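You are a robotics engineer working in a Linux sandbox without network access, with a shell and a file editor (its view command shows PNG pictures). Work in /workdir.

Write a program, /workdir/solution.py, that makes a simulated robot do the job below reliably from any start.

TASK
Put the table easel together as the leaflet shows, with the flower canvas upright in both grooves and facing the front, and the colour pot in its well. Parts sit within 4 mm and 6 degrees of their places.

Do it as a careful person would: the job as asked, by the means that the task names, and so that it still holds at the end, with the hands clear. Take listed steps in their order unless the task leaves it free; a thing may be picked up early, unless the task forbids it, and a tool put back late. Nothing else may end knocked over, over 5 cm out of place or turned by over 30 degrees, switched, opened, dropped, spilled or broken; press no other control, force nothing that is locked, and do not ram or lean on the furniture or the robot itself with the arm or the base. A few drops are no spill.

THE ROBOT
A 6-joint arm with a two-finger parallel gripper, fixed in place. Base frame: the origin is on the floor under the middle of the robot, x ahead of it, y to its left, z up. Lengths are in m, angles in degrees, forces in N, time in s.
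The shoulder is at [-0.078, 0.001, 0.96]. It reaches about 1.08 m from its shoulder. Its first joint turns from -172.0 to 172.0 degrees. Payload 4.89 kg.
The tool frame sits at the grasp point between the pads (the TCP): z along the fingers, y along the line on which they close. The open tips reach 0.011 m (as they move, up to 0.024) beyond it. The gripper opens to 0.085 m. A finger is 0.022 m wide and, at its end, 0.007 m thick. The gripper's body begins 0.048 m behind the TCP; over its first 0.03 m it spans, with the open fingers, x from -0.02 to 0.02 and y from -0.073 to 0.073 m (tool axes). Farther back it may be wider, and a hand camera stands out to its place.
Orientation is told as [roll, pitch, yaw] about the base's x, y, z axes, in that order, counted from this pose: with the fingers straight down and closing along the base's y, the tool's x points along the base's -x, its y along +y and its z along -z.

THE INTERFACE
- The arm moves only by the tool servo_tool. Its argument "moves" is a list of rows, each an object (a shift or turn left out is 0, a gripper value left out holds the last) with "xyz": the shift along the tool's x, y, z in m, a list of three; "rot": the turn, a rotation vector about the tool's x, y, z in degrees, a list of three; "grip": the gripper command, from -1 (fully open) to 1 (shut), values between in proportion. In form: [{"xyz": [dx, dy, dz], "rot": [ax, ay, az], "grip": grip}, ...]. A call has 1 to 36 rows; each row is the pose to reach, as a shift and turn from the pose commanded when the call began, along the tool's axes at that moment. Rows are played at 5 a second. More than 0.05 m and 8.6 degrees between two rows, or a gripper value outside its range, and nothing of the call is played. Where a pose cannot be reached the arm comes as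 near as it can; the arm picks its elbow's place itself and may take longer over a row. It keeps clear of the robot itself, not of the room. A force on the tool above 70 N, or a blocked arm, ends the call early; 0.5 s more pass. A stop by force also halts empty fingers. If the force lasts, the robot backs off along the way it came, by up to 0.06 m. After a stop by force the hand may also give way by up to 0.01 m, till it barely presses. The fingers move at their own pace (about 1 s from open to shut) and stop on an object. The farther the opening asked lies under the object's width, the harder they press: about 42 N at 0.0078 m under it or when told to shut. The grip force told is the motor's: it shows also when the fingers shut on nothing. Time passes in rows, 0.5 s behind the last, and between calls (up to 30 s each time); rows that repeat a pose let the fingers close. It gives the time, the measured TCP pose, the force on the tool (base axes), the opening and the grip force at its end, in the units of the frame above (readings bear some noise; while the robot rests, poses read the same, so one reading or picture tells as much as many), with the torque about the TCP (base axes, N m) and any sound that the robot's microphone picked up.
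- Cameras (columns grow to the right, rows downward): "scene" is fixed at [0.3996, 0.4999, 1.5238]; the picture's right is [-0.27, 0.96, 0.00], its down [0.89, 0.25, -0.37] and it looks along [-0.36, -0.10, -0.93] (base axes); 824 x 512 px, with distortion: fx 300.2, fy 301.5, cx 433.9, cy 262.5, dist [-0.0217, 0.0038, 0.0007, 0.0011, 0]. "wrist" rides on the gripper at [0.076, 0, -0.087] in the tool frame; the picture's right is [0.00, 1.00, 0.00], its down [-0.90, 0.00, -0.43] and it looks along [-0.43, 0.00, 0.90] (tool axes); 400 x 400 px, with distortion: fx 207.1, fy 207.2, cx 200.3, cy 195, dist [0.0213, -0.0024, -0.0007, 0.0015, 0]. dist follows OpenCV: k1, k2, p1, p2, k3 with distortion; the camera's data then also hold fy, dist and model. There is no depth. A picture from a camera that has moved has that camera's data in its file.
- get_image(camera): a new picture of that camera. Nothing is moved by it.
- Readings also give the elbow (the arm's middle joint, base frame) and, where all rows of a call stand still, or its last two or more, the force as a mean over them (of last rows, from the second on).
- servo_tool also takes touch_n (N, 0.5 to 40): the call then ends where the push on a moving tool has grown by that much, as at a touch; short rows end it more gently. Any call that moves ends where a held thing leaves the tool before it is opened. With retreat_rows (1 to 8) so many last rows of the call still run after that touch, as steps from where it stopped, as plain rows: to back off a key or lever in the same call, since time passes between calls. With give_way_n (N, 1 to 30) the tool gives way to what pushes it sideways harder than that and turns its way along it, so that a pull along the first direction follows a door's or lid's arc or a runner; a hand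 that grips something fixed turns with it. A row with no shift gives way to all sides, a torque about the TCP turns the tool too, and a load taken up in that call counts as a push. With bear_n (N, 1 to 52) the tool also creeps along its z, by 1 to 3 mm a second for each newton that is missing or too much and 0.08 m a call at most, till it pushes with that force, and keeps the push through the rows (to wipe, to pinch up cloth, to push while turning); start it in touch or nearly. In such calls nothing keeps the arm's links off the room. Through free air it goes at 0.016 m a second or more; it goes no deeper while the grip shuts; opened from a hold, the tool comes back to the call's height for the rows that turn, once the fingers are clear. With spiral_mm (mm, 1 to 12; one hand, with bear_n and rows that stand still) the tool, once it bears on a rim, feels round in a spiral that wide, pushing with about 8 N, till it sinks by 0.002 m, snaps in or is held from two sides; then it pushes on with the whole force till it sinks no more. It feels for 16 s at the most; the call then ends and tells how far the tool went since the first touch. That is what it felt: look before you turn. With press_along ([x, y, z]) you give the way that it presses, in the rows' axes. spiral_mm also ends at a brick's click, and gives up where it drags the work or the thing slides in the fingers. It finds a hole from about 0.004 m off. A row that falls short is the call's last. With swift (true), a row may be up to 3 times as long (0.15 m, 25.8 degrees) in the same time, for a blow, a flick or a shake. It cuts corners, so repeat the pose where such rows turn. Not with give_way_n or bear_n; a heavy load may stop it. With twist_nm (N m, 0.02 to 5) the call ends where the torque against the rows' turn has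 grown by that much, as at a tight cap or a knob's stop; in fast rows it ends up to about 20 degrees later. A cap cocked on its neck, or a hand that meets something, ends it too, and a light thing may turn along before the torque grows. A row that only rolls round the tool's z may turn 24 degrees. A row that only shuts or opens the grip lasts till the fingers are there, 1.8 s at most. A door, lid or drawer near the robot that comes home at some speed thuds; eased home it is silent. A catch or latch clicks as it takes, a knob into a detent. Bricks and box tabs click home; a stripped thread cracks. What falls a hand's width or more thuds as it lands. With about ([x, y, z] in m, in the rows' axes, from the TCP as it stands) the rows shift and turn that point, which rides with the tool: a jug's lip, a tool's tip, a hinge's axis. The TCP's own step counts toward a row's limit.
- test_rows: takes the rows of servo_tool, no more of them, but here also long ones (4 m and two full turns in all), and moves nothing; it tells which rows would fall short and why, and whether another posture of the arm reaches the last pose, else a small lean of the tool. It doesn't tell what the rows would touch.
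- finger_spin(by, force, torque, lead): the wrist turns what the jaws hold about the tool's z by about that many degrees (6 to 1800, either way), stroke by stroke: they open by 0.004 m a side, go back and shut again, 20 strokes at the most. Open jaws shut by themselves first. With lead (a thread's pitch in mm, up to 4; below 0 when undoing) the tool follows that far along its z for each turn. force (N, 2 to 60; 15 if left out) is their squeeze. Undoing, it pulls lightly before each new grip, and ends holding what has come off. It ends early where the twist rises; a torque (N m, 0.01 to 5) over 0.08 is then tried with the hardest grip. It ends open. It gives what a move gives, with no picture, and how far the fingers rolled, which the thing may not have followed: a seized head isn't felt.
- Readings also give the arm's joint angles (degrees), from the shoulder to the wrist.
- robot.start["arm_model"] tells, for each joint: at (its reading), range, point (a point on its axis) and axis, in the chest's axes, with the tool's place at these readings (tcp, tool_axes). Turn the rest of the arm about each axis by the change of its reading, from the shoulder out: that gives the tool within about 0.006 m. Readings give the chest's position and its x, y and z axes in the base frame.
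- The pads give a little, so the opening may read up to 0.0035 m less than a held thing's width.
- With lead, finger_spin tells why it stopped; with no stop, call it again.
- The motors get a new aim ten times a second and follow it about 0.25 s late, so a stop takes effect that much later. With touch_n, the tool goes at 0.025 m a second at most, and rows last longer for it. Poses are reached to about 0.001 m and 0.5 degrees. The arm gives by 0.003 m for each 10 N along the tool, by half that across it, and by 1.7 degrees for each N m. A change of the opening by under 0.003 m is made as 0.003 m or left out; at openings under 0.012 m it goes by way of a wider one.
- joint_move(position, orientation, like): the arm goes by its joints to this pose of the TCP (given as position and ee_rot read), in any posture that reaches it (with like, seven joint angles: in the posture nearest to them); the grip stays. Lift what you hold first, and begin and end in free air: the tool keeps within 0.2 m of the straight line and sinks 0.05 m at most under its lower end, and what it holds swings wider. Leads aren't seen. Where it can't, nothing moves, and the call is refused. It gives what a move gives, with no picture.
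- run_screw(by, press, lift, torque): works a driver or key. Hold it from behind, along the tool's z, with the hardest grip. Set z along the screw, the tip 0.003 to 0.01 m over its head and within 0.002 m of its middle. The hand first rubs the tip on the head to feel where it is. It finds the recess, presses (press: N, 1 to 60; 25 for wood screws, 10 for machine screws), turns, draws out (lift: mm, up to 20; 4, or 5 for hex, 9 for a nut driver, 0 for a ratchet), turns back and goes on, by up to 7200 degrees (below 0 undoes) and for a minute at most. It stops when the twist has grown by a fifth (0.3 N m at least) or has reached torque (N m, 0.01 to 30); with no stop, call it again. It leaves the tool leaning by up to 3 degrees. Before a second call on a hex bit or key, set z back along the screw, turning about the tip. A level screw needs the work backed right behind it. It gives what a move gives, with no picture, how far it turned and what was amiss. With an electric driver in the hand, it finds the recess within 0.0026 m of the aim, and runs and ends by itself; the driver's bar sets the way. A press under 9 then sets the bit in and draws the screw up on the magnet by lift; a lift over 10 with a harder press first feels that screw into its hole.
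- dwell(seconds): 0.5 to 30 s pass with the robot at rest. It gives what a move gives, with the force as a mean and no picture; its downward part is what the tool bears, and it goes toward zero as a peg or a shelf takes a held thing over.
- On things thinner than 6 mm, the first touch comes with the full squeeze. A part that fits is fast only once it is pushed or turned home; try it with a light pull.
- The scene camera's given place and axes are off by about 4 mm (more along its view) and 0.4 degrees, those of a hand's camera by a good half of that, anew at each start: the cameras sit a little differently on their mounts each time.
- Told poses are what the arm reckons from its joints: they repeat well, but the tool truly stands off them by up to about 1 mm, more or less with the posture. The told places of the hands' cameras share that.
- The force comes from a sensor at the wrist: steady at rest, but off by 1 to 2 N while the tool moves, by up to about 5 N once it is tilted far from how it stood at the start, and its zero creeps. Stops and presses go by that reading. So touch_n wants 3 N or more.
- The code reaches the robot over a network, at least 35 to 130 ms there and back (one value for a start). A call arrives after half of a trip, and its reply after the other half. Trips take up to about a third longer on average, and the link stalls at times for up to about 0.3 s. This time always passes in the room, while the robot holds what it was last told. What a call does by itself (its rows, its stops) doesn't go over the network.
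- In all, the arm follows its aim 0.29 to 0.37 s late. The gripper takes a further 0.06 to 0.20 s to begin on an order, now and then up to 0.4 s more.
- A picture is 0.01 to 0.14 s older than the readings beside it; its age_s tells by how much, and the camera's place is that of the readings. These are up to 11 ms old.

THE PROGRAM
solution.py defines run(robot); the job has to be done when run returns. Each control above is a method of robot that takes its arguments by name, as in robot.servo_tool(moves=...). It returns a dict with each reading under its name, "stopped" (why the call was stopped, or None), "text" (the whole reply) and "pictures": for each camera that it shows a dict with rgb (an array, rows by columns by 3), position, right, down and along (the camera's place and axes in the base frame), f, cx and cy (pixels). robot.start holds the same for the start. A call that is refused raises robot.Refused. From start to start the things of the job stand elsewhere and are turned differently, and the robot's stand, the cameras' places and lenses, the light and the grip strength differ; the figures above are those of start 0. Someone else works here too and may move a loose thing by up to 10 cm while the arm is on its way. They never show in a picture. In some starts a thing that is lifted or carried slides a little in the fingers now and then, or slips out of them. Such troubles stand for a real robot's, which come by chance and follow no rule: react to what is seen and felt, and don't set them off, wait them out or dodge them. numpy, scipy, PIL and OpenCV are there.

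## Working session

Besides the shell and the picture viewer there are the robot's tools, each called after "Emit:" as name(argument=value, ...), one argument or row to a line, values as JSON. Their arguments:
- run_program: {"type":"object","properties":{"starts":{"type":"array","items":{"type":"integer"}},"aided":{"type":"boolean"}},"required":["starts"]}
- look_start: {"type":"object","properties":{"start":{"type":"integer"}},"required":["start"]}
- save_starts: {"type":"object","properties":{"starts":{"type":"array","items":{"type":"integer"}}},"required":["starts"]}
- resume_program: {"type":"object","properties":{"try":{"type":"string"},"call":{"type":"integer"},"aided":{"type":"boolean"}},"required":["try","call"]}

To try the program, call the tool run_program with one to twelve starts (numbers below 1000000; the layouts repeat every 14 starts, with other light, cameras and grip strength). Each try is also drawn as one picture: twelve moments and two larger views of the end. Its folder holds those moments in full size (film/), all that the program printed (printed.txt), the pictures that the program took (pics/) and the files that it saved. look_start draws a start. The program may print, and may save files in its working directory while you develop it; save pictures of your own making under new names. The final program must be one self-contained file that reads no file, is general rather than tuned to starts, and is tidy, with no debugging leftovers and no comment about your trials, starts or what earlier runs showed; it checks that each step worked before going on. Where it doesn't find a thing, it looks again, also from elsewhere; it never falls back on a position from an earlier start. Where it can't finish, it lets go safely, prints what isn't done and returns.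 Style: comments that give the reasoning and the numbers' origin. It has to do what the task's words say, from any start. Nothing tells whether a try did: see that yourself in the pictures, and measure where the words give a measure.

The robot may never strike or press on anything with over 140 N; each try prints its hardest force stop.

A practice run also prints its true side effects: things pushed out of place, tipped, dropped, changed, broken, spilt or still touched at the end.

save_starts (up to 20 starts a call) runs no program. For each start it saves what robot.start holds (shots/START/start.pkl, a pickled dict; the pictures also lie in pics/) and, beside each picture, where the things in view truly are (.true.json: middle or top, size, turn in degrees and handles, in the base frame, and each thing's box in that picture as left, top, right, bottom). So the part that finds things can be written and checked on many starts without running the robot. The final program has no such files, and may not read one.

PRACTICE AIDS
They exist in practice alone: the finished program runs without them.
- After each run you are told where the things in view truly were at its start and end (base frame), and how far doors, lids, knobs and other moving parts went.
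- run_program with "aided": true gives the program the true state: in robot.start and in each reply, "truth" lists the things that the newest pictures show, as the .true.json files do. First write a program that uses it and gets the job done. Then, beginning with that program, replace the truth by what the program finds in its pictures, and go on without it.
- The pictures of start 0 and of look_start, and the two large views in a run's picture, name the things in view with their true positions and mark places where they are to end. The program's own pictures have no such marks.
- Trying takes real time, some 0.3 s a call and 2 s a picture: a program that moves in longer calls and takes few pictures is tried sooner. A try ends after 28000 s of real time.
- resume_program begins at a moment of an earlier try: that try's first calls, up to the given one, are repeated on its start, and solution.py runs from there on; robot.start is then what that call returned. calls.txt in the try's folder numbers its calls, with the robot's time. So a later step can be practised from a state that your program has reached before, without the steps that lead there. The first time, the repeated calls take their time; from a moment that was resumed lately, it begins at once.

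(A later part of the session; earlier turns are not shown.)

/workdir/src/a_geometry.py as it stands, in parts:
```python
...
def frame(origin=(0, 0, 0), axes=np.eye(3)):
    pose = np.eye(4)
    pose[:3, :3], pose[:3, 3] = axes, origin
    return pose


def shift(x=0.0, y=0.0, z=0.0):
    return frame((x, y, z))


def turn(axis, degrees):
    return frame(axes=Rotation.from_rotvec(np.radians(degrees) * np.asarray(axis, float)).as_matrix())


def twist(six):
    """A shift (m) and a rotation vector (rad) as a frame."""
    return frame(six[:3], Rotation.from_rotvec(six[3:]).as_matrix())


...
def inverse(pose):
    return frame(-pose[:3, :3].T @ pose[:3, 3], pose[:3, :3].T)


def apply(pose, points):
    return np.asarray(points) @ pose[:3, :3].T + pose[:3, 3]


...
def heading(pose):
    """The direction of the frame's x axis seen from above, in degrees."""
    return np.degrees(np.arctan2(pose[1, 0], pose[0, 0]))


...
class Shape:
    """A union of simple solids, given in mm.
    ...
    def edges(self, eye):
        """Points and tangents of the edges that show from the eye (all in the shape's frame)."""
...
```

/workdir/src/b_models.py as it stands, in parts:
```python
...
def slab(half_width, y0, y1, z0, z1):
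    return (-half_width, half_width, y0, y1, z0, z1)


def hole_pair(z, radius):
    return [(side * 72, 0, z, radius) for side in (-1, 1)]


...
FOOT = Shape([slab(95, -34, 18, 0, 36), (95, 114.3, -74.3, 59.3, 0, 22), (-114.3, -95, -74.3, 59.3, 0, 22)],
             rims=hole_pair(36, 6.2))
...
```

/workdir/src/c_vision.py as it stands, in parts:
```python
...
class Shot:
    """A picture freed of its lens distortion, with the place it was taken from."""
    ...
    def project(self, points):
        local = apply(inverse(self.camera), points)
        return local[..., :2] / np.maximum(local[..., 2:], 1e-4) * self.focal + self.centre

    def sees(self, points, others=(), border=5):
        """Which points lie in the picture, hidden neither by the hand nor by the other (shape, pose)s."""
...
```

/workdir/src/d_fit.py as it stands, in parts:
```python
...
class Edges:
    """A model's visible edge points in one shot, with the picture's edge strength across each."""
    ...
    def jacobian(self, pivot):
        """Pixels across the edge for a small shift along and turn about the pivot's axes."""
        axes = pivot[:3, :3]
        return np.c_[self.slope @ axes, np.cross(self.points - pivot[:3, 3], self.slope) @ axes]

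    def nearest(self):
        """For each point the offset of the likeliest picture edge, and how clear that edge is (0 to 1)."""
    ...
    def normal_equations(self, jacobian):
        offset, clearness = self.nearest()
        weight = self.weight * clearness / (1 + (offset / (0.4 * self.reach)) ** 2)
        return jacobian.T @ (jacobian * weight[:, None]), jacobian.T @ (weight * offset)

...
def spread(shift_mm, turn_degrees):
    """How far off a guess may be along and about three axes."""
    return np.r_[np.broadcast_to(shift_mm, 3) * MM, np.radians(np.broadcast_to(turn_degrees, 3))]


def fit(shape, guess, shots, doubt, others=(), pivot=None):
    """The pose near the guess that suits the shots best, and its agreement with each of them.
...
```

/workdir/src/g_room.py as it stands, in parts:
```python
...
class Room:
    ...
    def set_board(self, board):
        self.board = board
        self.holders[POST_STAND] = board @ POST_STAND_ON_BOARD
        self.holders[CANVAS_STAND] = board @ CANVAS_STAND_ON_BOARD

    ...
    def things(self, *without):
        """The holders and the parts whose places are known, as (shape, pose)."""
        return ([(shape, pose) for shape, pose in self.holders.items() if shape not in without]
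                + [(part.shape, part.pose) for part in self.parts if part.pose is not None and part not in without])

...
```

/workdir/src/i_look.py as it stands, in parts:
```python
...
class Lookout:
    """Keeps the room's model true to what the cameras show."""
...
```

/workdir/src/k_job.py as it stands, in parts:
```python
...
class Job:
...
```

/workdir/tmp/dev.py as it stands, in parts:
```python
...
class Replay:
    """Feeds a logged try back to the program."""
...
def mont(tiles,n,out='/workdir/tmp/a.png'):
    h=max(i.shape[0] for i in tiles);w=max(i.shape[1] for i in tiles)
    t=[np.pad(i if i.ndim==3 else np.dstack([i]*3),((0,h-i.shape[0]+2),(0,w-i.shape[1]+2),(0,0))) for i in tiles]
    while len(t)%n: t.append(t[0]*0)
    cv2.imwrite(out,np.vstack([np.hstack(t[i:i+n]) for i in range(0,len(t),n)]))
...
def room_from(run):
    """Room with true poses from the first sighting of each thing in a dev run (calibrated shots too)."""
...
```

View /workdir/tmp/a.png

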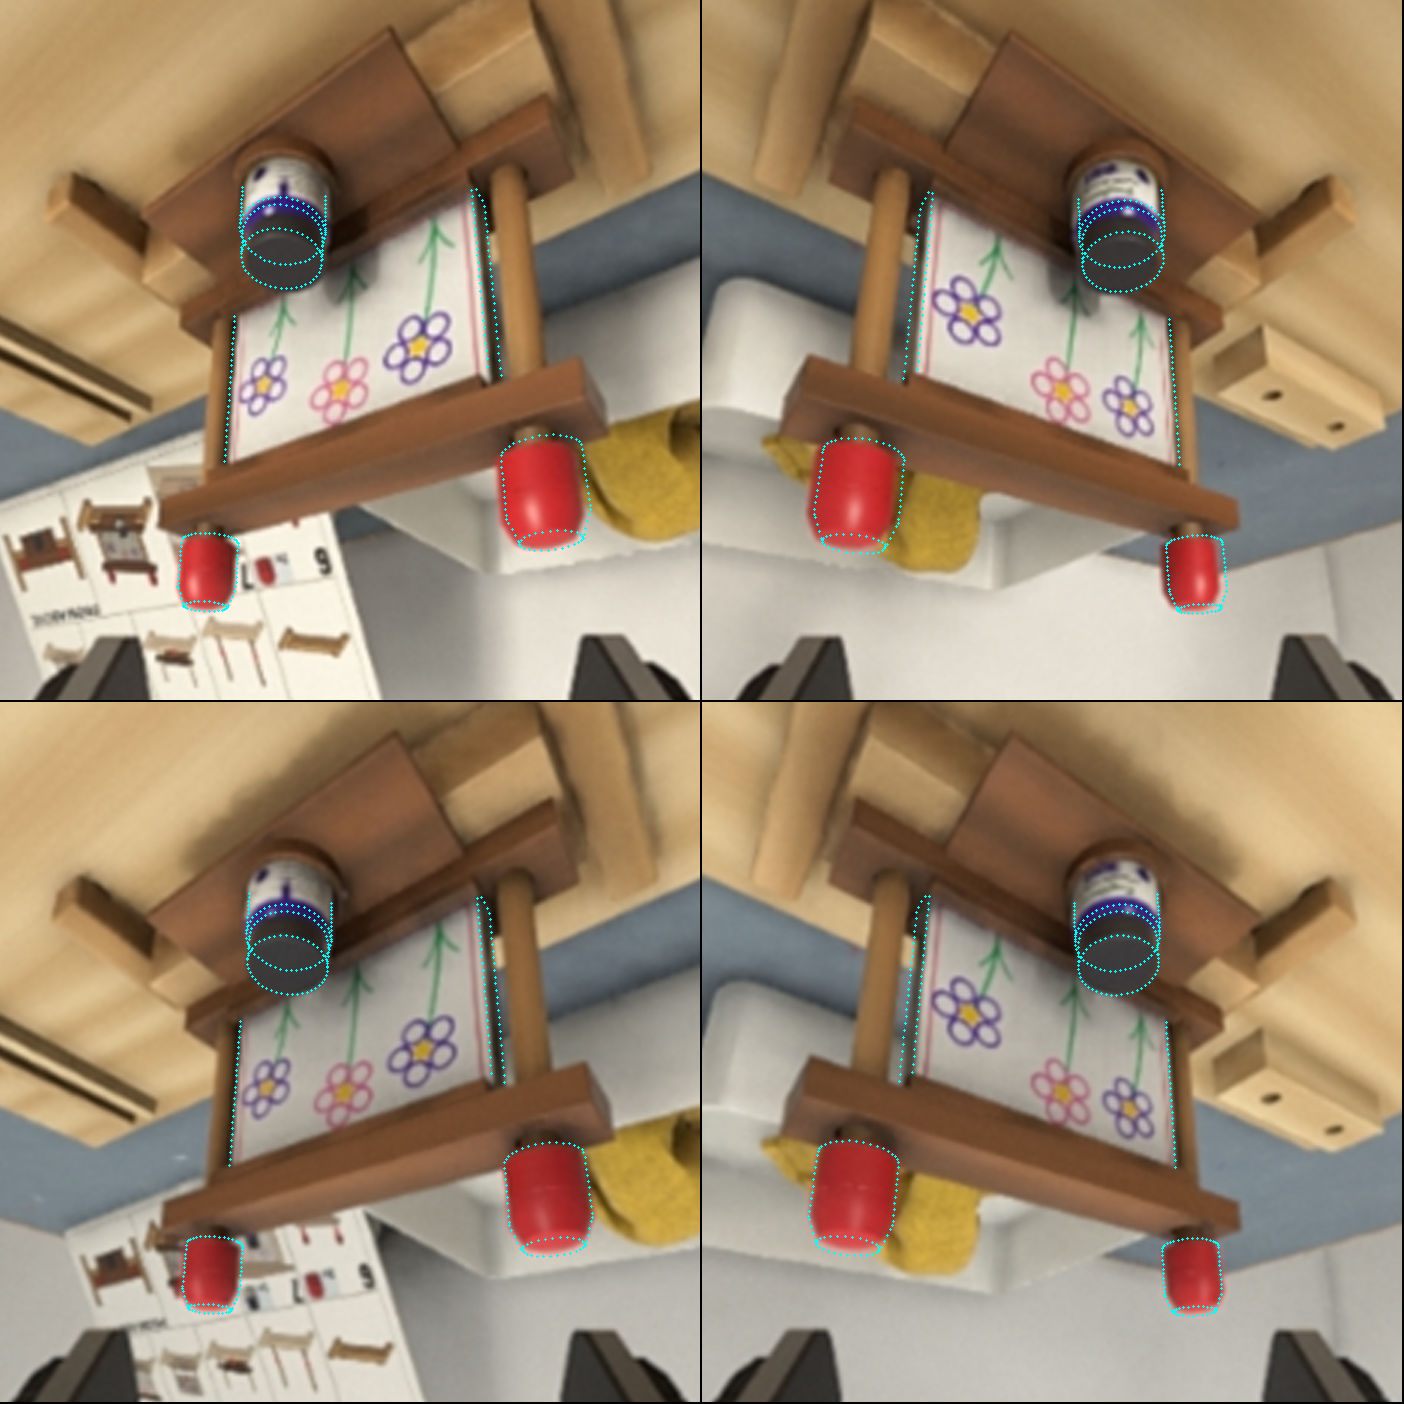

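```bash
cd /workdir && cat > tmp/t18.py <<'E'
exec(open('tmp/dev.py').read())
out=[]
def print(*a): pass
_insp=Lookout.inspect
def inspect(self):
    r=self.room;state=dict(board=r.board,foot=r.holders[FOOT].copy(),parts=[(None if p.pose is None else p.pose.copy(),p.seated) for p in r.parts],white=self.finder.white_point,run=run)
    a,shots=_insp(self);R=self.arm.robot
    state['shots']=[(dict(rgb=R.log[k][2]['pictures']['wrist']),s.camera,s.tool,s.gap) for s,k in zip(shots,(R.k-2,R.k))]
    state['truth']=R.log[R.k][2]['truth']+R.log[R.k-2][2]['truth'];out.append(state);return a,shots
Lookout.inspect=inspect
for run in sys.argv[2:]:
    try: Job(Replay(run)).run()
    except StopIteration as e: sys.stdout.write(f'{run} {e}\n')
pickle.dump(out,open(sys.argv[1],'wb'))
E
(python3 tmp/t18.py tmp/insp_a.pkl 015_start2 015_start6 & python3 tmp/t18.py tmp/insp_b.pkl 015_start0 015_start13; wait)
cat > tmp/t19.py <<'E'
exec(open('tmp/dev.py').read())
np.set_printoptions(precision=1)
ST=pickle.load(open('tmp/insp_a.pkl','rb'))+pickle.load(open('tmp/insp_b.pkl','rb'))
def load(st):
    room=Room(None);room.set_board(st['board']);room.holders[FOOT]=st['foot']
    for p,(pose,seated) in zip(room.parts,st['parts']): p.pose,p.seated=pose,seated
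    shots=[Shot(d['rgb'],c,t,g) for d,c,t,g in st['shots']]
    return room,shots
def terr(st,name,m):
    c=[t for t in st['truth'] if t['name'].split()[-1]==name.split()[-1]]
    t=min(c,key=lambda t:np.linalg.norm(m-t['centre']));return (m-t['centre'])*1000@st['board'][:3,:3]
if __name__=='__main__':
  for st in ST:
    room,shots=load(st);s=st['run'][4:]+' %d '%sum(p.seated for p in room.parts)
    for sh in (shots,shots[:1],shots[1:]):
        f,a=fit(FOOT,room.holders[FOOT],sh,spread((2,2,.05),(.01,.01,.7)),room.things(FOOT))
        s+=' %s %.1f %d|'%(terr(st,'foot',apply(f,[0,-.0075,.018]))[:2],heading(inverse(room.board)@f),100*np.mean(a))
    print(s)
E
python3 tmp/t19.py
```

```text
start2 1  [-0.1  0.1] 0.1 74| [-0.5  0.2] 0.0 72| [ 0.1 -0. ] 0.2 77|
start2 2  [-0.3 -0.1] 0.1 73| [-0.4  0.2] 0.1 72| [-0.2 -0.5] 0.3 75|
start2 3  [-0.2  1.7] 0.1 72| [-0.3  1.6] -0.1 69| [-0.1  1.6] 0.3 75|
start2 4  [-0.  1.] 0.5 73| [-0.2  2.1] -0.2 70| [0.1 1.5] 0.4 74|
start2 5  [-0.3  1. ] 0.7 72| [-0.5  0.6] 0.5 68| [-0.3  1.9] 0.4 77|
start2 6  [-0.1  2. ] 0.1 73| [-0.4  1.8] -0.3 68| [0.  1.8] 0.4 77|
start6 1  [0.6 0.3] -0.0 72| [1.1 0.7] -0.1 74| [ 0.5 -0.2] 0.2 73|
start6 2  [0.6 0.1] 0.0 73| [0.9 0.4] 0.0 72| [ 0.4 -0.2] 0.2 74|
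start6 3  [0.6 0.2] 0.5 73| [ 0.7 -0.3] 0.2 70| [0.4 0.8] 0.4 77|
start6 4  [0.4 1.1] 0.1 70| [0.6 0.8] -0.6 73| [0.3 0.9] 0.3 75|
start6 5  [0.7 0.4] 0.5 71| [0.8 1.3] -0.8 70| [0.6 0.9] 0.3 75|
start6 6  [0.6 0.1] 0.7 73| [1.2 1.5] -0.1 67| [0.4 0.9] 0.4 76|
start6 7  [0.4 0.2] 0.6 74| [0.1 0.8] -0.6 68| [0.3 0.8] 0.5 74|
start6 8  [0.5 0.1] 0.8 70| [0.9 0.6] -0.5 70| [0.5 0.5] 0.8 75|
start0 1  [-0.  1.] -0.0 75| [0.2 1.3] -0.1 74| [-0.2  0.7] 0.0 78|
start0 2  [0. 1.] -0.0 75| [0.1 1.1] -0.1 74| [-0.1  1. ] 0.0 79|
start0 3  [-0.   0.7] 0.0 72| [-0.2  0.8] -0.1 67| [0.1 0.7] 0.1 74|
start0 4  [0.  0.7] 0.1 71| [-0.   0.6] 0.0 71| [0.1 0.6] 0.1 72|
start0 5  [0.3 0.7] 0.0 69| [0.1 0.6] 0.1 69| [0.3 0.7] 0.1 70|
start0 6  [0.1 0.6] 0.1 71| [0.  0.7] 0.1 70| [0.2 0.6] 0.2 71|
start0 7  [-0.   0.7] 0.2 69| [-0.1  0.6] 0.2 70| [-0.   0.7] 0.2 68|
start0 8  [0.1 0.5] 0.1 71| [-0.   0.4] 0.1 72| [0.2 0.5] 0.1 73|
start13 1  [-0.   0.2] 0.4 80| [-0.2  0.6] 0.3 81| [ 0.2 -0.3] 0.5 80|
start13 2  [-0.1  0.2] 0.4 78| [-0.3  0.5] 0.3 77| [0.1 0.1] 0.5 79|
start13 3  [-0.1  0. ] 0.4 76| [-0.2  0. ] 0.2 73| [0. 0.] 0.5 77|
start13 4  [-0.3  0.1] 0.4 76| [-0.5  0.2] 0.2 77| [-0.1 -0. ] 0.5 78|
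start13 5  [-0.2  0.1] 0.4 78| [-0.3  0. ] 0.2 75| [-0.1  0.2] 0.6 81|
start13 6  [-0.1  0. ] 0.4 77| [-0.7 -0.1] 0.4 75| [0.1 0. ] 0.5 79|
start13 7  [-0.3 -0.1] 0.5 76| [-0.4 -0.1] 0.4 73| [-0.1 -0.2] 0.5 78|
start13 8  [-0.2 -0. ] 0.5 79| [-0.4 -0. ] 0.4 77| [-0.  -0.1] 0.6 81|
```

```bash
cd /workdir && cat > tmp/t20.py <<'E'
__name__='x';exec(open('tmp/t19.py').read())
tiles=[]
for st in (ST[2],ST[8]):
    room,shots=load(st)
    t=[t for t in st['truth'] if 'foot' in t['name']][0];F=frame(t['centre'])@turn(Z,t['yaw'])@shift(0,.0075,-.018);F[2,3]=room.holders[FOOT][2,3]
    for s in shots:
        z=4;im=cv2.resize(s.rgb[...,::-1].astype(np.uint8),None,fx=z,fy=z,interpolation=cv2.INTER_CUBIC)
        P=apply(F,FOOT.edges(apply(inverse(F),s.eye))[0]);uv=s.project(P[s.sees(P,room.things(FOOT))])
        for u in (uv+.5)*z-.5: cv2.circle(im,tuple(u.round().astype(int).tolist()),1,(255,255,0),-1)
        c=(uv.mean(0)*z).astype(int);im=np.pad(im,((300,300),(450,450),(0,0)));tiles.append(im[c[1]+30:c[1]+570,c[0]:c[0]+900])
mont(tiles,2)
E
python3 tmp/t20.py
```

```text
(no output)
```

View /workdir/tmp/a.png

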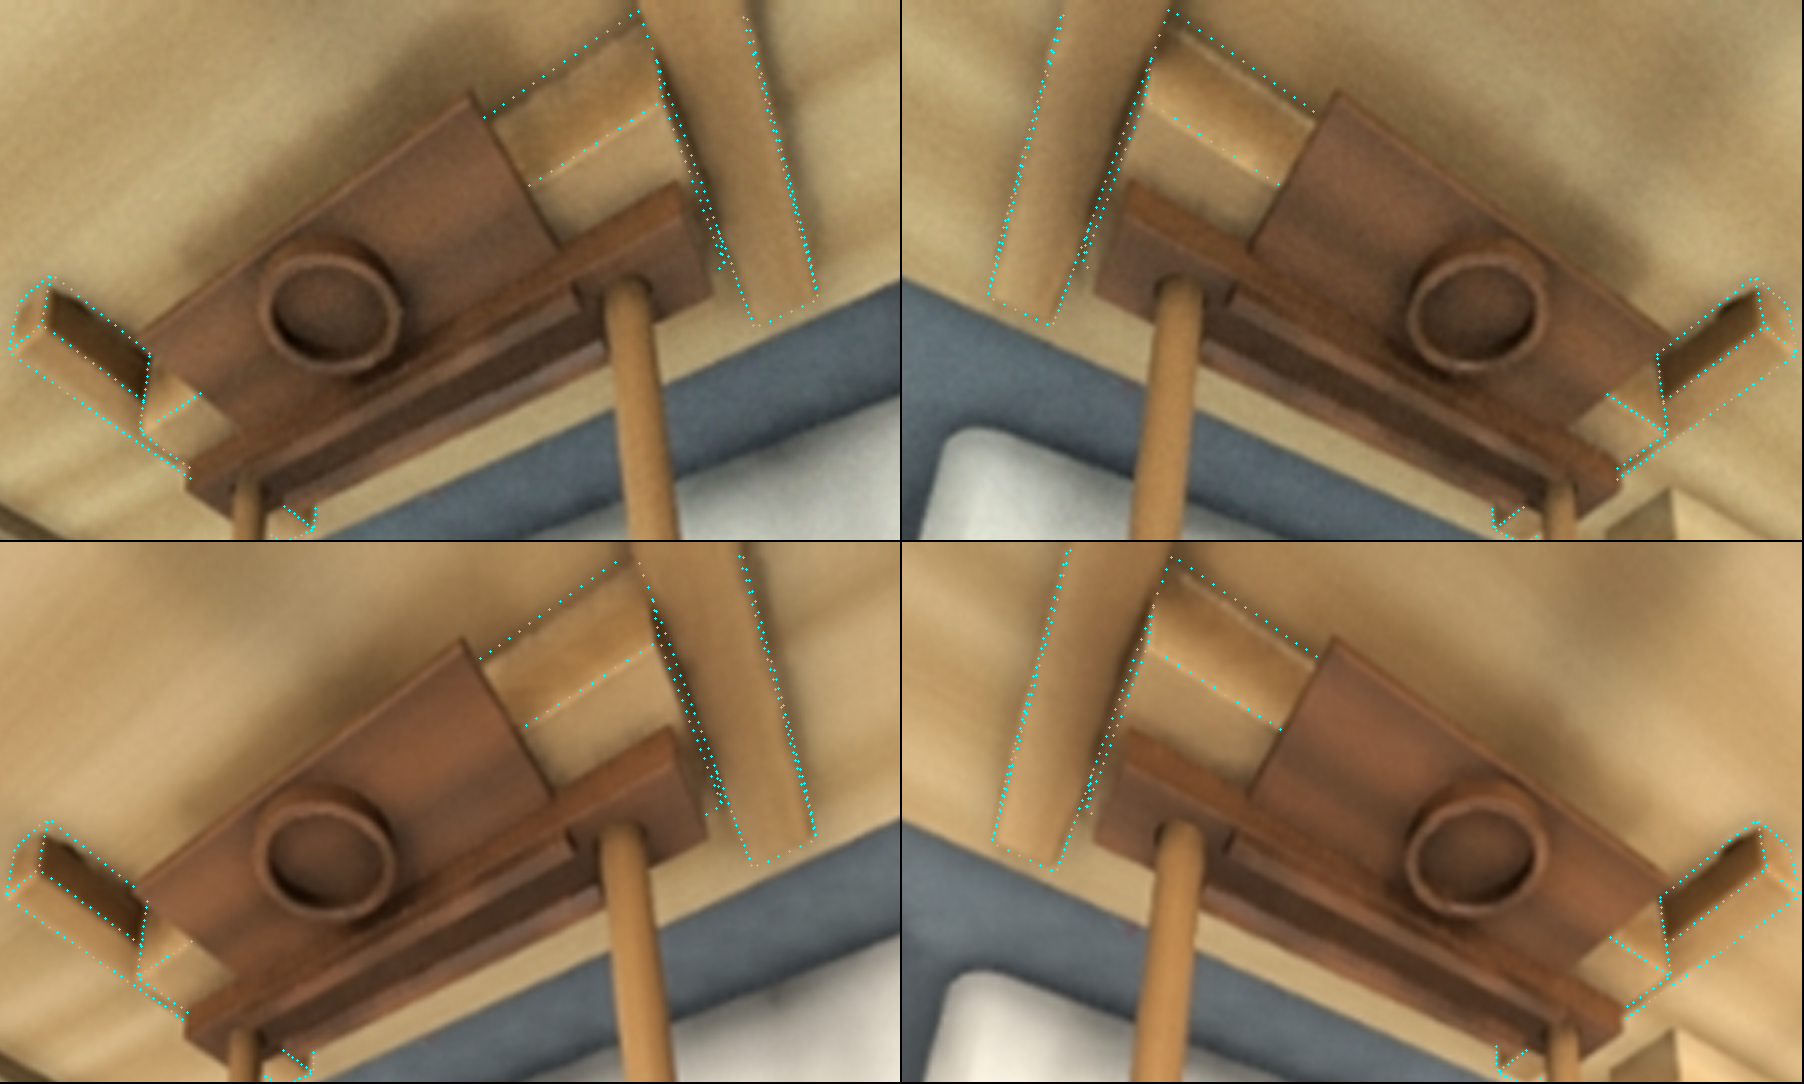

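```bash
cd /workdir && cat > tmp/t21.py <<'E'
__name__='x';exec(open('tmp/t19.py').read())
F0=FOOT
L=[(st,)+load(st) for st in ST[::2]]
for z0,y0,yf,yb in [(0,-34,-74.3,59.3),(3,-34,-74.3,59.3),(4,-34,-74.3,59.3),(5,-34,-74.3,59.3),(6,-34,-74.3,59.3),(4,-33.3,-74.3,59.3),(5,-33.3,-74.3,59.3),(4,-34,-75,60)]:
    F=Shape([slab(95, y0, 18, z0, 36), (95, 114.3, yf, yb, 0, 22), (-114.3, -95, yf, yb, 0, 22)], rims=hole_pair(36, 6.2))
    E=[];A=[]
    for st,room,shots in L:
        f,a=fit(F,room.holders[FOOT],shots,spread((2,2,.05),(.01,.01,.7)),room.things(FOOT))
        E.append(np.r_[terr(st,'foot',apply(f,[0,-.0075,.018]))[:2],heading(inverse(room.board)@f)]);A.append(np.mean(a))
    print(z0,y0,yf,np.round(np.mean(E,0),2).tolist(),np.round(np.std(E,0),2).tolist(),np.abs(E).max(0),'%.3f'%np.mean(A))
E
python3 tmp/t21.py
```

```text
0 -34 -74.3 [0.09, 0.48, 0.29] [0.32, 0.48, 0.24] [0.7 1.7 0.7] 0.741
3 -34 -74.3 [0.09, 0.52, 0.1] [0.31, 0.53, 0.13] [0.7 1.4 0.3] 0.762
4 -34 -74.3 [0.08, 0.35, 0.16] [0.31, 0.44, 0.18] [0.7 0.8 0.4] 0.760
5 -34 -74.3 [0.08, 0.41, 0.23] [0.31, 0.38, 0.24] [0.7 1.  0.6] 0.767
6 -34 -74.3 [0.09, 0.33, 0.23] [0.32, 0.44, 0.22] [0.7 0.9 0.6] 0.762
4 -33.3 -74.3 [0.08, -0.16, 0.17] [0.31, 0.43, 0.19] [0.7 0.9 0.4] 0.750
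5 -33.3 -74.3 [0.08, -0.14, 0.22] [0.31, 0.4, 0.23] [0.7 0.8 0.6] 0.754
4 -34 -75 [0.08, 0.44, 0.23] [0.31, 0.42, 0.2] [0.7 1.  0.5] 0.748
```

```bash
cd /workdir && grep -B12 -A12 "^!! knob" runs/015_start13/trace.txt | cut -c1-190; for r in 015_start6 015_start0; do awk '/^foot/{f=1} /^=====/{f=0} f&&/^judge/' runs/$r/trace.txt | tail -15 | cut -c1-130; done
```

```text
   #160 picture 51
judge knob [92.7 89.1] [99.3 99.5] at [312.6 707.9 752.8] tilt 0.1 yaw -45.0 ERR [-0.4 -0.1 -1.2] true tilt 0 yaw -163.0
direct 0.8147337335221848 0.05107166823657598 0.08267247012990091
   #161 servo t=353.5 n=1 grip p=[0.3137, 0.7123, 0.8601] r=[-0.2, -15.2, 110.4] F=[0.5, 0.6, -0.2] gap=0.05  
   #162 servo t=356.2 n=10  p=[0.3132, 0.7077, 0.8217] r=[0.1, 0.2, 60.1] F=[-0.9, 0.2, -0.4] gap=0.05  
   #163 picture 52
judge knob [88.3] [99.5] at [313.1 707.6 753.2] tilt 0.0 yaw -45.0 ERR [ 0.1 -0.4 -0.8] true tilt 0 yaw -163.0
judge knob [81.8 89.4 91.1] [99.1 99.5 99.5] at [312.9 707.8 752.7] tilt 0.1 yaw -45.0 ERR [-0.1 -0.2 -1.3] true tilt 0 yaw -163.0
   #164 servo t=357.6 n=2  p=[0.3133, 0.7077, 0.8219] r=[0.1, 0.1, 60.2] F=[-0.8, 0.0, -0.4] gap=0.05  
   #165 servo t=361.1 n=14 {'touch_n': 5} p=[0.313, 0.7083, 0.7664] r=[0.2, 0.1, 60.2] F=[-0.5, -0.1, 0.1] gap=0.05  
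   #166 servo t=362.8 n=1 grip p=[0.313, 0.7082, 0.7663] r=[0.1, 0.0, 60.2] F=[-0.7, 0.3, -0.2] gap=0.0  
   #167 servo t=364.3 n=1 grip p=[0.3129, 0.7082, 0.7663] r=[0.1, 0.0, 60.2] F=[-0.9, 0.3, -0.5] gap=0.05  
!! knob: the fingers did not get the knob
   #168 servo t=367.3 n=11 {'touch_n': 15} p=[0.313, 0.7081, 0.8211] r=[0.1, 0.0, 60.2] F=[-0.7, -0.1, -0.7] gap=0.05  
===== knob 1
   #169 servo t=368.8 n=1 grip p=[0.313, 0.7081, 0.8211] r=[0.1, 0.0, 60.2] F=[-0.9, -0.1, -0.8] gap=0.0852  
   #170 servo t=371.1 n=7  p=[0.3175, 0.7078, 0.8605] r=[-0.2, -15.2, 30.2] F=[-1.1, -0.4, -0.4] gap=0.0852  
   #171 picture 53
   #172 servo t=375.2 n=15  p=[0.3133, 0.7122, 0.86] r=[-0.4, -15.0, 110.2] F=[0.1, 0.7, -0.5] gap=0.0852  
   #173 picture 54
judge knob [19.9 14.8] [0. 0.] at [308.7 710.1 753.3] tilt 0.0 yaw -45.0 ERR [-25.3 -82.9  -0.7] true tilt 0 yaw -164.0
judge knob [86.1 86.8] [99.4 99.5] at [334.  792.2 752.7] tilt 0.1 yaw -45.0 ERR [-0.  -0.8 -1.3] true tilt 0 yaw -164.0
judge knob [61.6 38.7] [97.7 86.6] at [330.7 789.9 751.1] tilt 90.0 yaw 150.3 ERR [-3.3 -3.1 -2.9] true tilt 0 yaw -164.0
judge knob [67.6 32.8] [99.  94.6] at [335.6 794.6 751. ] tilt 90.0 yaw 143.5 ERR [ 1.6  1.6 -3. ] true tilt 0 yaw -164.0
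   #174 servo t=379.6 n=15  p=[0.3383, 0.7921, 0.8601] r=[0.0, -14.9, 30.9] F=[-1.4, -0.6, -0.7] gap=0.0852  
judge post [85.7 88.7] [74.4 97.3] at [568.3 548.1 839.4] tilt 0.8 yaw 0.6 ERR [ 0.3  0.1 -0.6] true tilt 1 yaw -31.0
judge post [77.1 80.7] [87.6 61.4] at [424.5 547.2 839. ] tilt 1.0 yaw 0.6 ERR [ 0.5  0.2 -1. ] true tilt 1 yaw -14.0
judge ledge [87.8 84.2] [100.   99.2] at [496.1 524.6 794.6] tilt 0.6 yaw 0.2 ERR [ 1.1  0.6 -0.4] true tilt 0 yaw 0.0
judge canvas [80.4 74.9] [87.  89.7] at [492.1 547.8 849.7] tilt 0.3 yaw -2.2 ERR [-2.9 -0.2  5.7] true tilt 0 yaw 0.0
judge clamp bar [89.1 89.8] [100.   99.8] at [497.7 549.6 892.6] tilt 0.1 yaw -0.1 ERR [ 0.7  0.6 -0.4] true tilt 0 yaw 0.0
judge knob [74.6 59.7] [93.3 94.1] at [568.8 548.  924.7] tilt 4.3 yaw 30.3 ERR [-0.2 -0.  -0.3] true tilt 1 yaw 176.0
judge knob [70.  68.8] [90.8 92.4] at [425.3 548.4 924.4] tilt 3.1 yaw 15.5 ERR [ 0.3  0.4 -0.6] true tilt 1 yaw 60.0
judge post [84.4 94.6] [77.1 97.9] at [568.6 547.7 839.4] tilt 1.1 yaw 0.7 ERR [ 0.6 -0.3 -0.6] true tilt 1 yaw -31.0
judge post [83.6 87.7] [96.  59.6] at [424.7 547.2 839. ] tilt 1.2 yaw 0.7 ERR [ 0.7 -0.8 -1. ] true tilt 1 yaw -14.0
judge ledge [83.9 84.4] [88.8 90.8] at [496.2 524.7 794.5] tilt 0.6 yaw 0.3 ERR [ 1.2  0.7 -0.5] true tilt 0 yaw 0.0
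judge canvas [74.4 92.5] [88.9 89.6] at [492.3 548.4 842.9] tilt 0.1 yaw -3.0 ERR [-2.7  0.4 -1.1] true tilt 0 yaw 0.0
judge clamp bar [90.2 93.5] [100. 100.] at [497.7 549.7 892.4] tilt 0.2 yaw -0.1 ERR [ 0.7  0.7 -0.6] true tilt 0 yaw 0.0
judge knob [74.7 61.2] [93.6 95. ] at [569.  547.7 924.6] tilt 5.1 yaw 30.4 ERR [ 0.  -0.3 -0.4] true tilt 1 yaw 176.0
judge knob [65.9 74.8] [91.2 94.3] at [425.6 548.5 923.9] tilt 3.3 yaw 15.6 ERR [ 0.6  0.5 -1.1] true tilt 1 yaw 60.0
judge colour pot [74.5 74.6] [84.7 80.8] at [495.9 509.1 808.9] tilt 0.3 yaw 90.5 ERR [ 0.9  0.1 -1.1] true tilt 0 yaw 61.0
judge post [79.2 93.5] [79.8 98.1] at [617.4 647.5 839.8] tilt 0.4 yaw 0.2 ERR [-0.6  0.5 -0.2] true tilt 0 yaw -14.0
judge post [85.1 71.6] [92.5 63.5] at [473.6 647.3 839.7] tilt 0.6 yaw 0.2 ERR [-0.4  0.3 -0.3] true tilt 0 yaw -15.0
judge ledge [91.6 88.8] [92.2 93.9] at [545.4 623.6 795. ] tilt 0.5 yaw 0.2 ERR [ 0.4  0.6 -0. ] true tilt 0 yaw 0.0
judge canvas [92.7 93.2] [90.5 93.7] at [544.9 647.6 849.7] tilt 0.2 yaw 0.2 ERR [-0.1 -0.4  5.7] true tilt 0 yaw 0.0
judge clamp bar [90.7 90.7] [ 99.9 100. ] at [546.8 648.5 893. ] tilt 0.1 yaw 0.1 ERR [-0.2  0.5 -0. ] true tilt 0 yaw 180.0
judge knob [70.7 64.2] [96.5 98.8] at [617.5 646.7 924.9] tilt 1.9 yaw 0.4 ERR [-0.5 -0.3 -0.1] true tilt 1 yaw 15.0
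judge knob [61.2 65.9] [99.2 96.8] at [473.4 647.5 924.7] tilt 2.9 yaw 45.2 ERR [-0.6  0.5 -0.3] true tilt 3 yaw 135.0
judge post [82.5 94.6] [81.1 98.4] at [617.5 647.2 839.8] tilt 0.3 yaw 0.1 ERR [-0.5  0.2 -0.2] true tilt 0 yaw -14.0
judge post [93.7 82.2] [97.9 73.1] at [473.6 647.1 839.7] tilt 0.4 yaw 0.1 ERR [-0.4  0.1 -0.3] true tilt 0 yaw -15.0
judge ledge [87.5 87.1] [88.6 92. ] at [545.5 623.5 794.8] tilt 0.3 yaw 0.2 ERR [ 0.5  0.5 -0.2] true tilt 0 yaw 0.0
judge canvas [94.2 90.3] [88.8 90.7] at [545.  647.4 844.5] tilt 0.1 yaw 0.1 ERR [ 0.  -0.6  0.5] true tilt 0 yaw 0.0
judge clamp bar [90.7 90.9] [100. 100.] at [546.9 648.4 892.9] tilt 0.1 yaw 0.0 ERR [-0.1  0.4 -0.1] true tilt 0 yaw 180.0
judge knob [74.9 60. ] [96.9 98.9] at [617.7 646.4 924.6] tilt 3.4 yaw 0.4 ERR [-0.3 -0.6 -0.4] true tilt 1 yaw 15.0
judge knob [61.8 67.5] [99.4 96.9] at [473.5 647.  924.6] tilt 3.2 yaw 45.2 ERR [-0.5  0.  -0.4] true tilt 3 yaw 135.0
judge colour pot [69.8 73.7] [87.5 85.1] at [545.9 607.3 809.5] tilt 0.6 yaw 89.8 ERR [-0.1  0.3 -0.5] true tilt 0 yaw 61.0
```

```bash
cd /workdir && cat > tmp/t22.py <<'E'
exec(open('tmp/dev.py').read())
tiles=[]
for run,ks,name in (('015_start6',(54,55,56,57,58),'knob'),('015_start6',(61,62,63,64,65),'pot')):
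    arm,room,S=room_from(run)
    for k in ks:
        s=S[k-1];c=min((t for t in s.truth if t['name'].endswith(name)),key=lambda t:np.linalg.norm(t['centre']-s.tool[:3,3]))
        uv=s.project(np.array(c['centre']));d=np.linalg.norm(c['centre']-s.eye);z=int(round(d*45));h=170
        im=np.pad(cv2.resize(s.rgb[...,::-1].astype(np.uint8),None,fx=z,fy=z,interpolation=cv2.INTER_CUBIC),((h,h),(h,h),(0,0)));u,v=((uv+.5)*z).astype(int)
        tiles.append(im[v:v+2*h,u:u+2*h])
mont(tiles,5)
E
python3 tmp/t22.py
```

```text
(no output)
```

View /workdir/tmp/a.png

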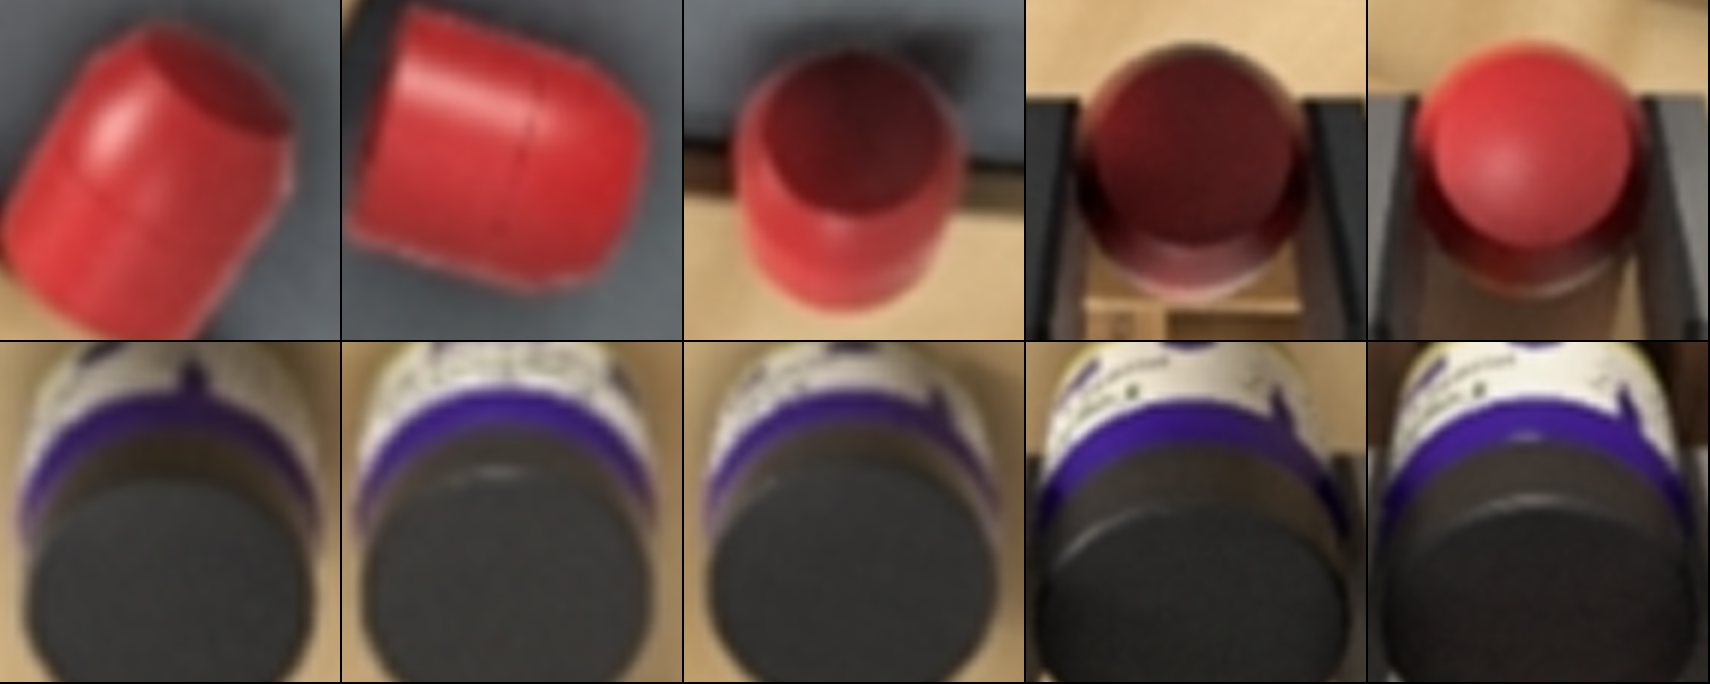

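```bash
cd /workdir && cat > tmp/t23.py <<'E'
exec(open('tmp/dev.py').read())
name=sys.argv[1];G=[]
for run in ('015_start6','015_start0','015_start13','015_start2'):
    arm,room,S=room_from(run);dz=room.board[2,3]-.749
    for s in S:
        if s.tool is None: continue
        for t in s.truth:
            if t['name'].endswith(name) and t['tilt']<=1 and np.linalg.norm(t['centre']-s.eye)<.26 and s.sees(np.array([t['centre']]),border=40)[0]:
                if name=='pot' and .80<t['centre'][2]<.812: continue
                G.append((s,np.array(t['centre'])+dz*Z))
print(len(G))
def make(p):
    if name=='knob': return Shape(lathes=[(0,0,[(p[0],0),(p[0],p[1]),(p[2],p[3])])],spacing=1.5),np.array([0,0,.014])
    return Shape(lathes=[(0,0,[(p[0],0),(p[0],p[1])]),(0,0,[(p[2],p[3]),(p[2],p[4])])],rims=[(0,0,p[5],p[0]+.05)],spacing=1.5),np.array([0,0,.020])
def score(p,show=False):
    sh,mid=make(p);tot=[];off=[]
    for s,c in G:
        P=frame(c-mid);doubt=spread((.5,.5,.5),.1);step=np.zeros(6);piv=frame(c)
        for reach in (2,1.5,1.5):
            e=Edges(s,sh,piv@twist(step)@inverse(piv)@P,[],reach);h,g=e.normal_equations(e.jacobian(piv))
            step+=np.linalg.solve(h+np.diag((1.5/doubt)**2),g-step*(1.5/doubt)**2)
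        e=Edges(s,sh,piv@twist(step)@inverse(piv)@P,[],1.5);o,cl=e.nearest()
        tot.append(e.weight@(np.sqrt(cl)*np.exp(-(o/.6)**2))/e.weight.sum()-.03*((step[:3]*1000)**2).sum());off.append(step[:3]*1000)
    if show: print(np.round(p,1),np.mean(tot),np.mean(off,0),np.std(off,0),np.round(tot,2))
    return np.mean(tot)
p=np.array([11.8,20,8.8,28] if name=='knob' else [15.5,27,14.4,29,39.5,23.]);best=score(p,True)
for st in (2,1,.5,.25):
  for _ in range(2):
    for i in range(len(p)):
        for d in (st,-st):
            q=p.copy();q[i]+=d*(.4 if i in (0,2) else 1);v=score(q)
            if v>best: p,best=q,v;break
score(p,True)
E
(python3 tmp/t23.py knob & python3 tmp/t23.py pot; wait) 2>&1 | cut -c1-260
```

```text
47
[11.8 20.   8.8 28. ] 0.4777397964981477 [-0.015 -0.034 -0.093] [0.223 0.176 0.131] [0.51 0.38 0.57 0.57 0.51 0.26 0.51 0.54 0.45 0.36 0.34 0.37 0.5  0.54 0.53 0.48 0.4  0.38 0.59 0.54 0.49 0.33 0.47 0.43 0.57 0.55 0.58 0.47 0.44 0.54 0.5  0.58 0.4  0.46 0.64 
 0.34 0.5  0.48 0.51 0.53 0.46 0.43 0.41]
[11.6 20.   8.9 26.2] 0.7342127704523304 [0.048 0.109 0.131] [0.267 0.2   0.163] [0.78 0.77 0.58 0.77 0.68 0.87 0.75 0.5  0.69 0.73 0.74 0.75 0.85 0.77 0.71 0.74 0.84 0.8  0.79 0.83 0.69 0.84 0.81 0.81 0.76 0.62 0.63 0.87 0.77 0.7  0.68 0.72 0.8  0.72 0.66 0.6
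 0.61 0.74 0.71 0.75 0.73 0.65 0.71 0.68]
24
[15.5 27.  14.4 29.  39.5 23. ] 0.5309198306185088 [0.213 0.053 0.096] [0.204 0.23  0.138] [0.54 0.62 0.51 0.45 0.52 0.44 0.42 0.4  0.63 0.67 0.63 0.54 0.52 0.51 0.56 0.45 0.41 0.62 0.58 0.55 0.55 0.47 0.51 0.64]
[15.5 23.5 14.4 29.  39.  23. ] 0.6175280582069834 [0.241 0.054 0.189] [0.226 0.23  0.142] [0.64 0.65 0.64 0.6  0.62 0.57 0.51 0.49 0.71 0.6  0.66 0.58 0.64 0.64 0.65 0.61 0.58 0.7  0.68 0.65 0.67 0.49 0.52 0.7 ]
```

```bash
cd /workdir && python3 - <<'E'
s=open('tmp/t23.py').read()
s=s.replace("[(p[0],0),(p[0],p[1]),(p[2],p[3])])]","[(p[0],p[4]),(p[0],p[1]),(p[2],p[3])])]").replace("[11.8,20,8.8,28]","[11.6,20,8.9,26.2,0]")
s=s.replace("Shape(lathes=[(0,0,[(p[0],0),(p[0],p[1])]),(0,0,[(p[2],p[3]),(p[2],p[4])])],rims=[(0,0,p[5],p[0]+.05)],spacing=1.5)","Shape(lathes=[(0,0,[(p[0],p[5]),(p[0],p[1])]),(0,0,[(p[2],p[3]),(p[2],p[4])])],spacing=1.5)").replace("[15.5,27,14.4,29,39.5,23.]","[15.5,23.5,14.4,29,39,0]")
open('tmp/t23.py','w').write(s)
E
(python3 tmp/t23.py knob & python3 tmp/t23.py pot; wait) 2>&1 | grep '^\[' | cut -c1-110
```

```text
[15.5 23.5 14.4 29.  39.   0. ] 0.5775709465381483 [0.22  0.038 0.182] [0.208 0.216 0.137] [0.6  0.6  0.6  0.5
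[15.6 23.2 14.4 29.  39.   1.2] 0.5922265157540186 [0.245 0.07  0.181] [0.216 0.223 0.14 ] [0.62 0.64 0.6  0.5
[11.6 20.   8.9 26.2  0. ] 0.7354364399460201 [0.05  0.115 0.144] [0.268 0.2   0.165] [0.78 0.78 0.58 0.77 0.6
[11.7 20.   8.9 26.2  0.2] 0.7422135123021388 [0.045 0.107 0.128] [0.27  0.206 0.166] [0.78 0.8  0.56 0.76 0.6
```

```bash
cd /workdir && for r in 015_start6 015_start2 015_start0 015_start13; do echo "## $r"; grep -E "^(=====|poke)" runs/$r/trace.txt | awk '/^=====/{printf "\n%s %s:", $2,$3; next} {for(i=1;i<=NF;i++) if($i=="height") printf " %.1f", $(i+1)}'; echo; done
```

```text
## 015_start6

post 1: -0.1
post -1: 0.4
ledge 0: 0.4
canvas 0: 0.2
clamp bar: 0.7
knob 1: 8.3 6.3
knob -1: 10.8 8.8
colour pot: 6.1 -0.2
## 015_start2

post 1: 0.2
post -1: 0.3
ledge 0: 0.1
canvas 0: -0.0
clamp bar: 0.1
knob 1: 7.4 3.4
knob -1:
knob -1:
knob -1:
## 015_start0

post 1: -0.2
post -1: 0.0
ledge 0: -0.1
canvas 0: 0.3
clamp bar: 0.1
knob 1: 6.7 4.4
knob -1: 8.5 6.8
colour pot: -0.8
## 015_start13

post 1: -1.5
post -1: 28.8 28.9 29.1 -0.7
ledge 0: 0.5
canvas 0: -0.7
clamp bar: 2.6
knob 1:
knob 1: 6.5 6.3
knob -1: 12.6 12.1 12.4 12.4 8.5 8.3
colour pot: 0.4
```

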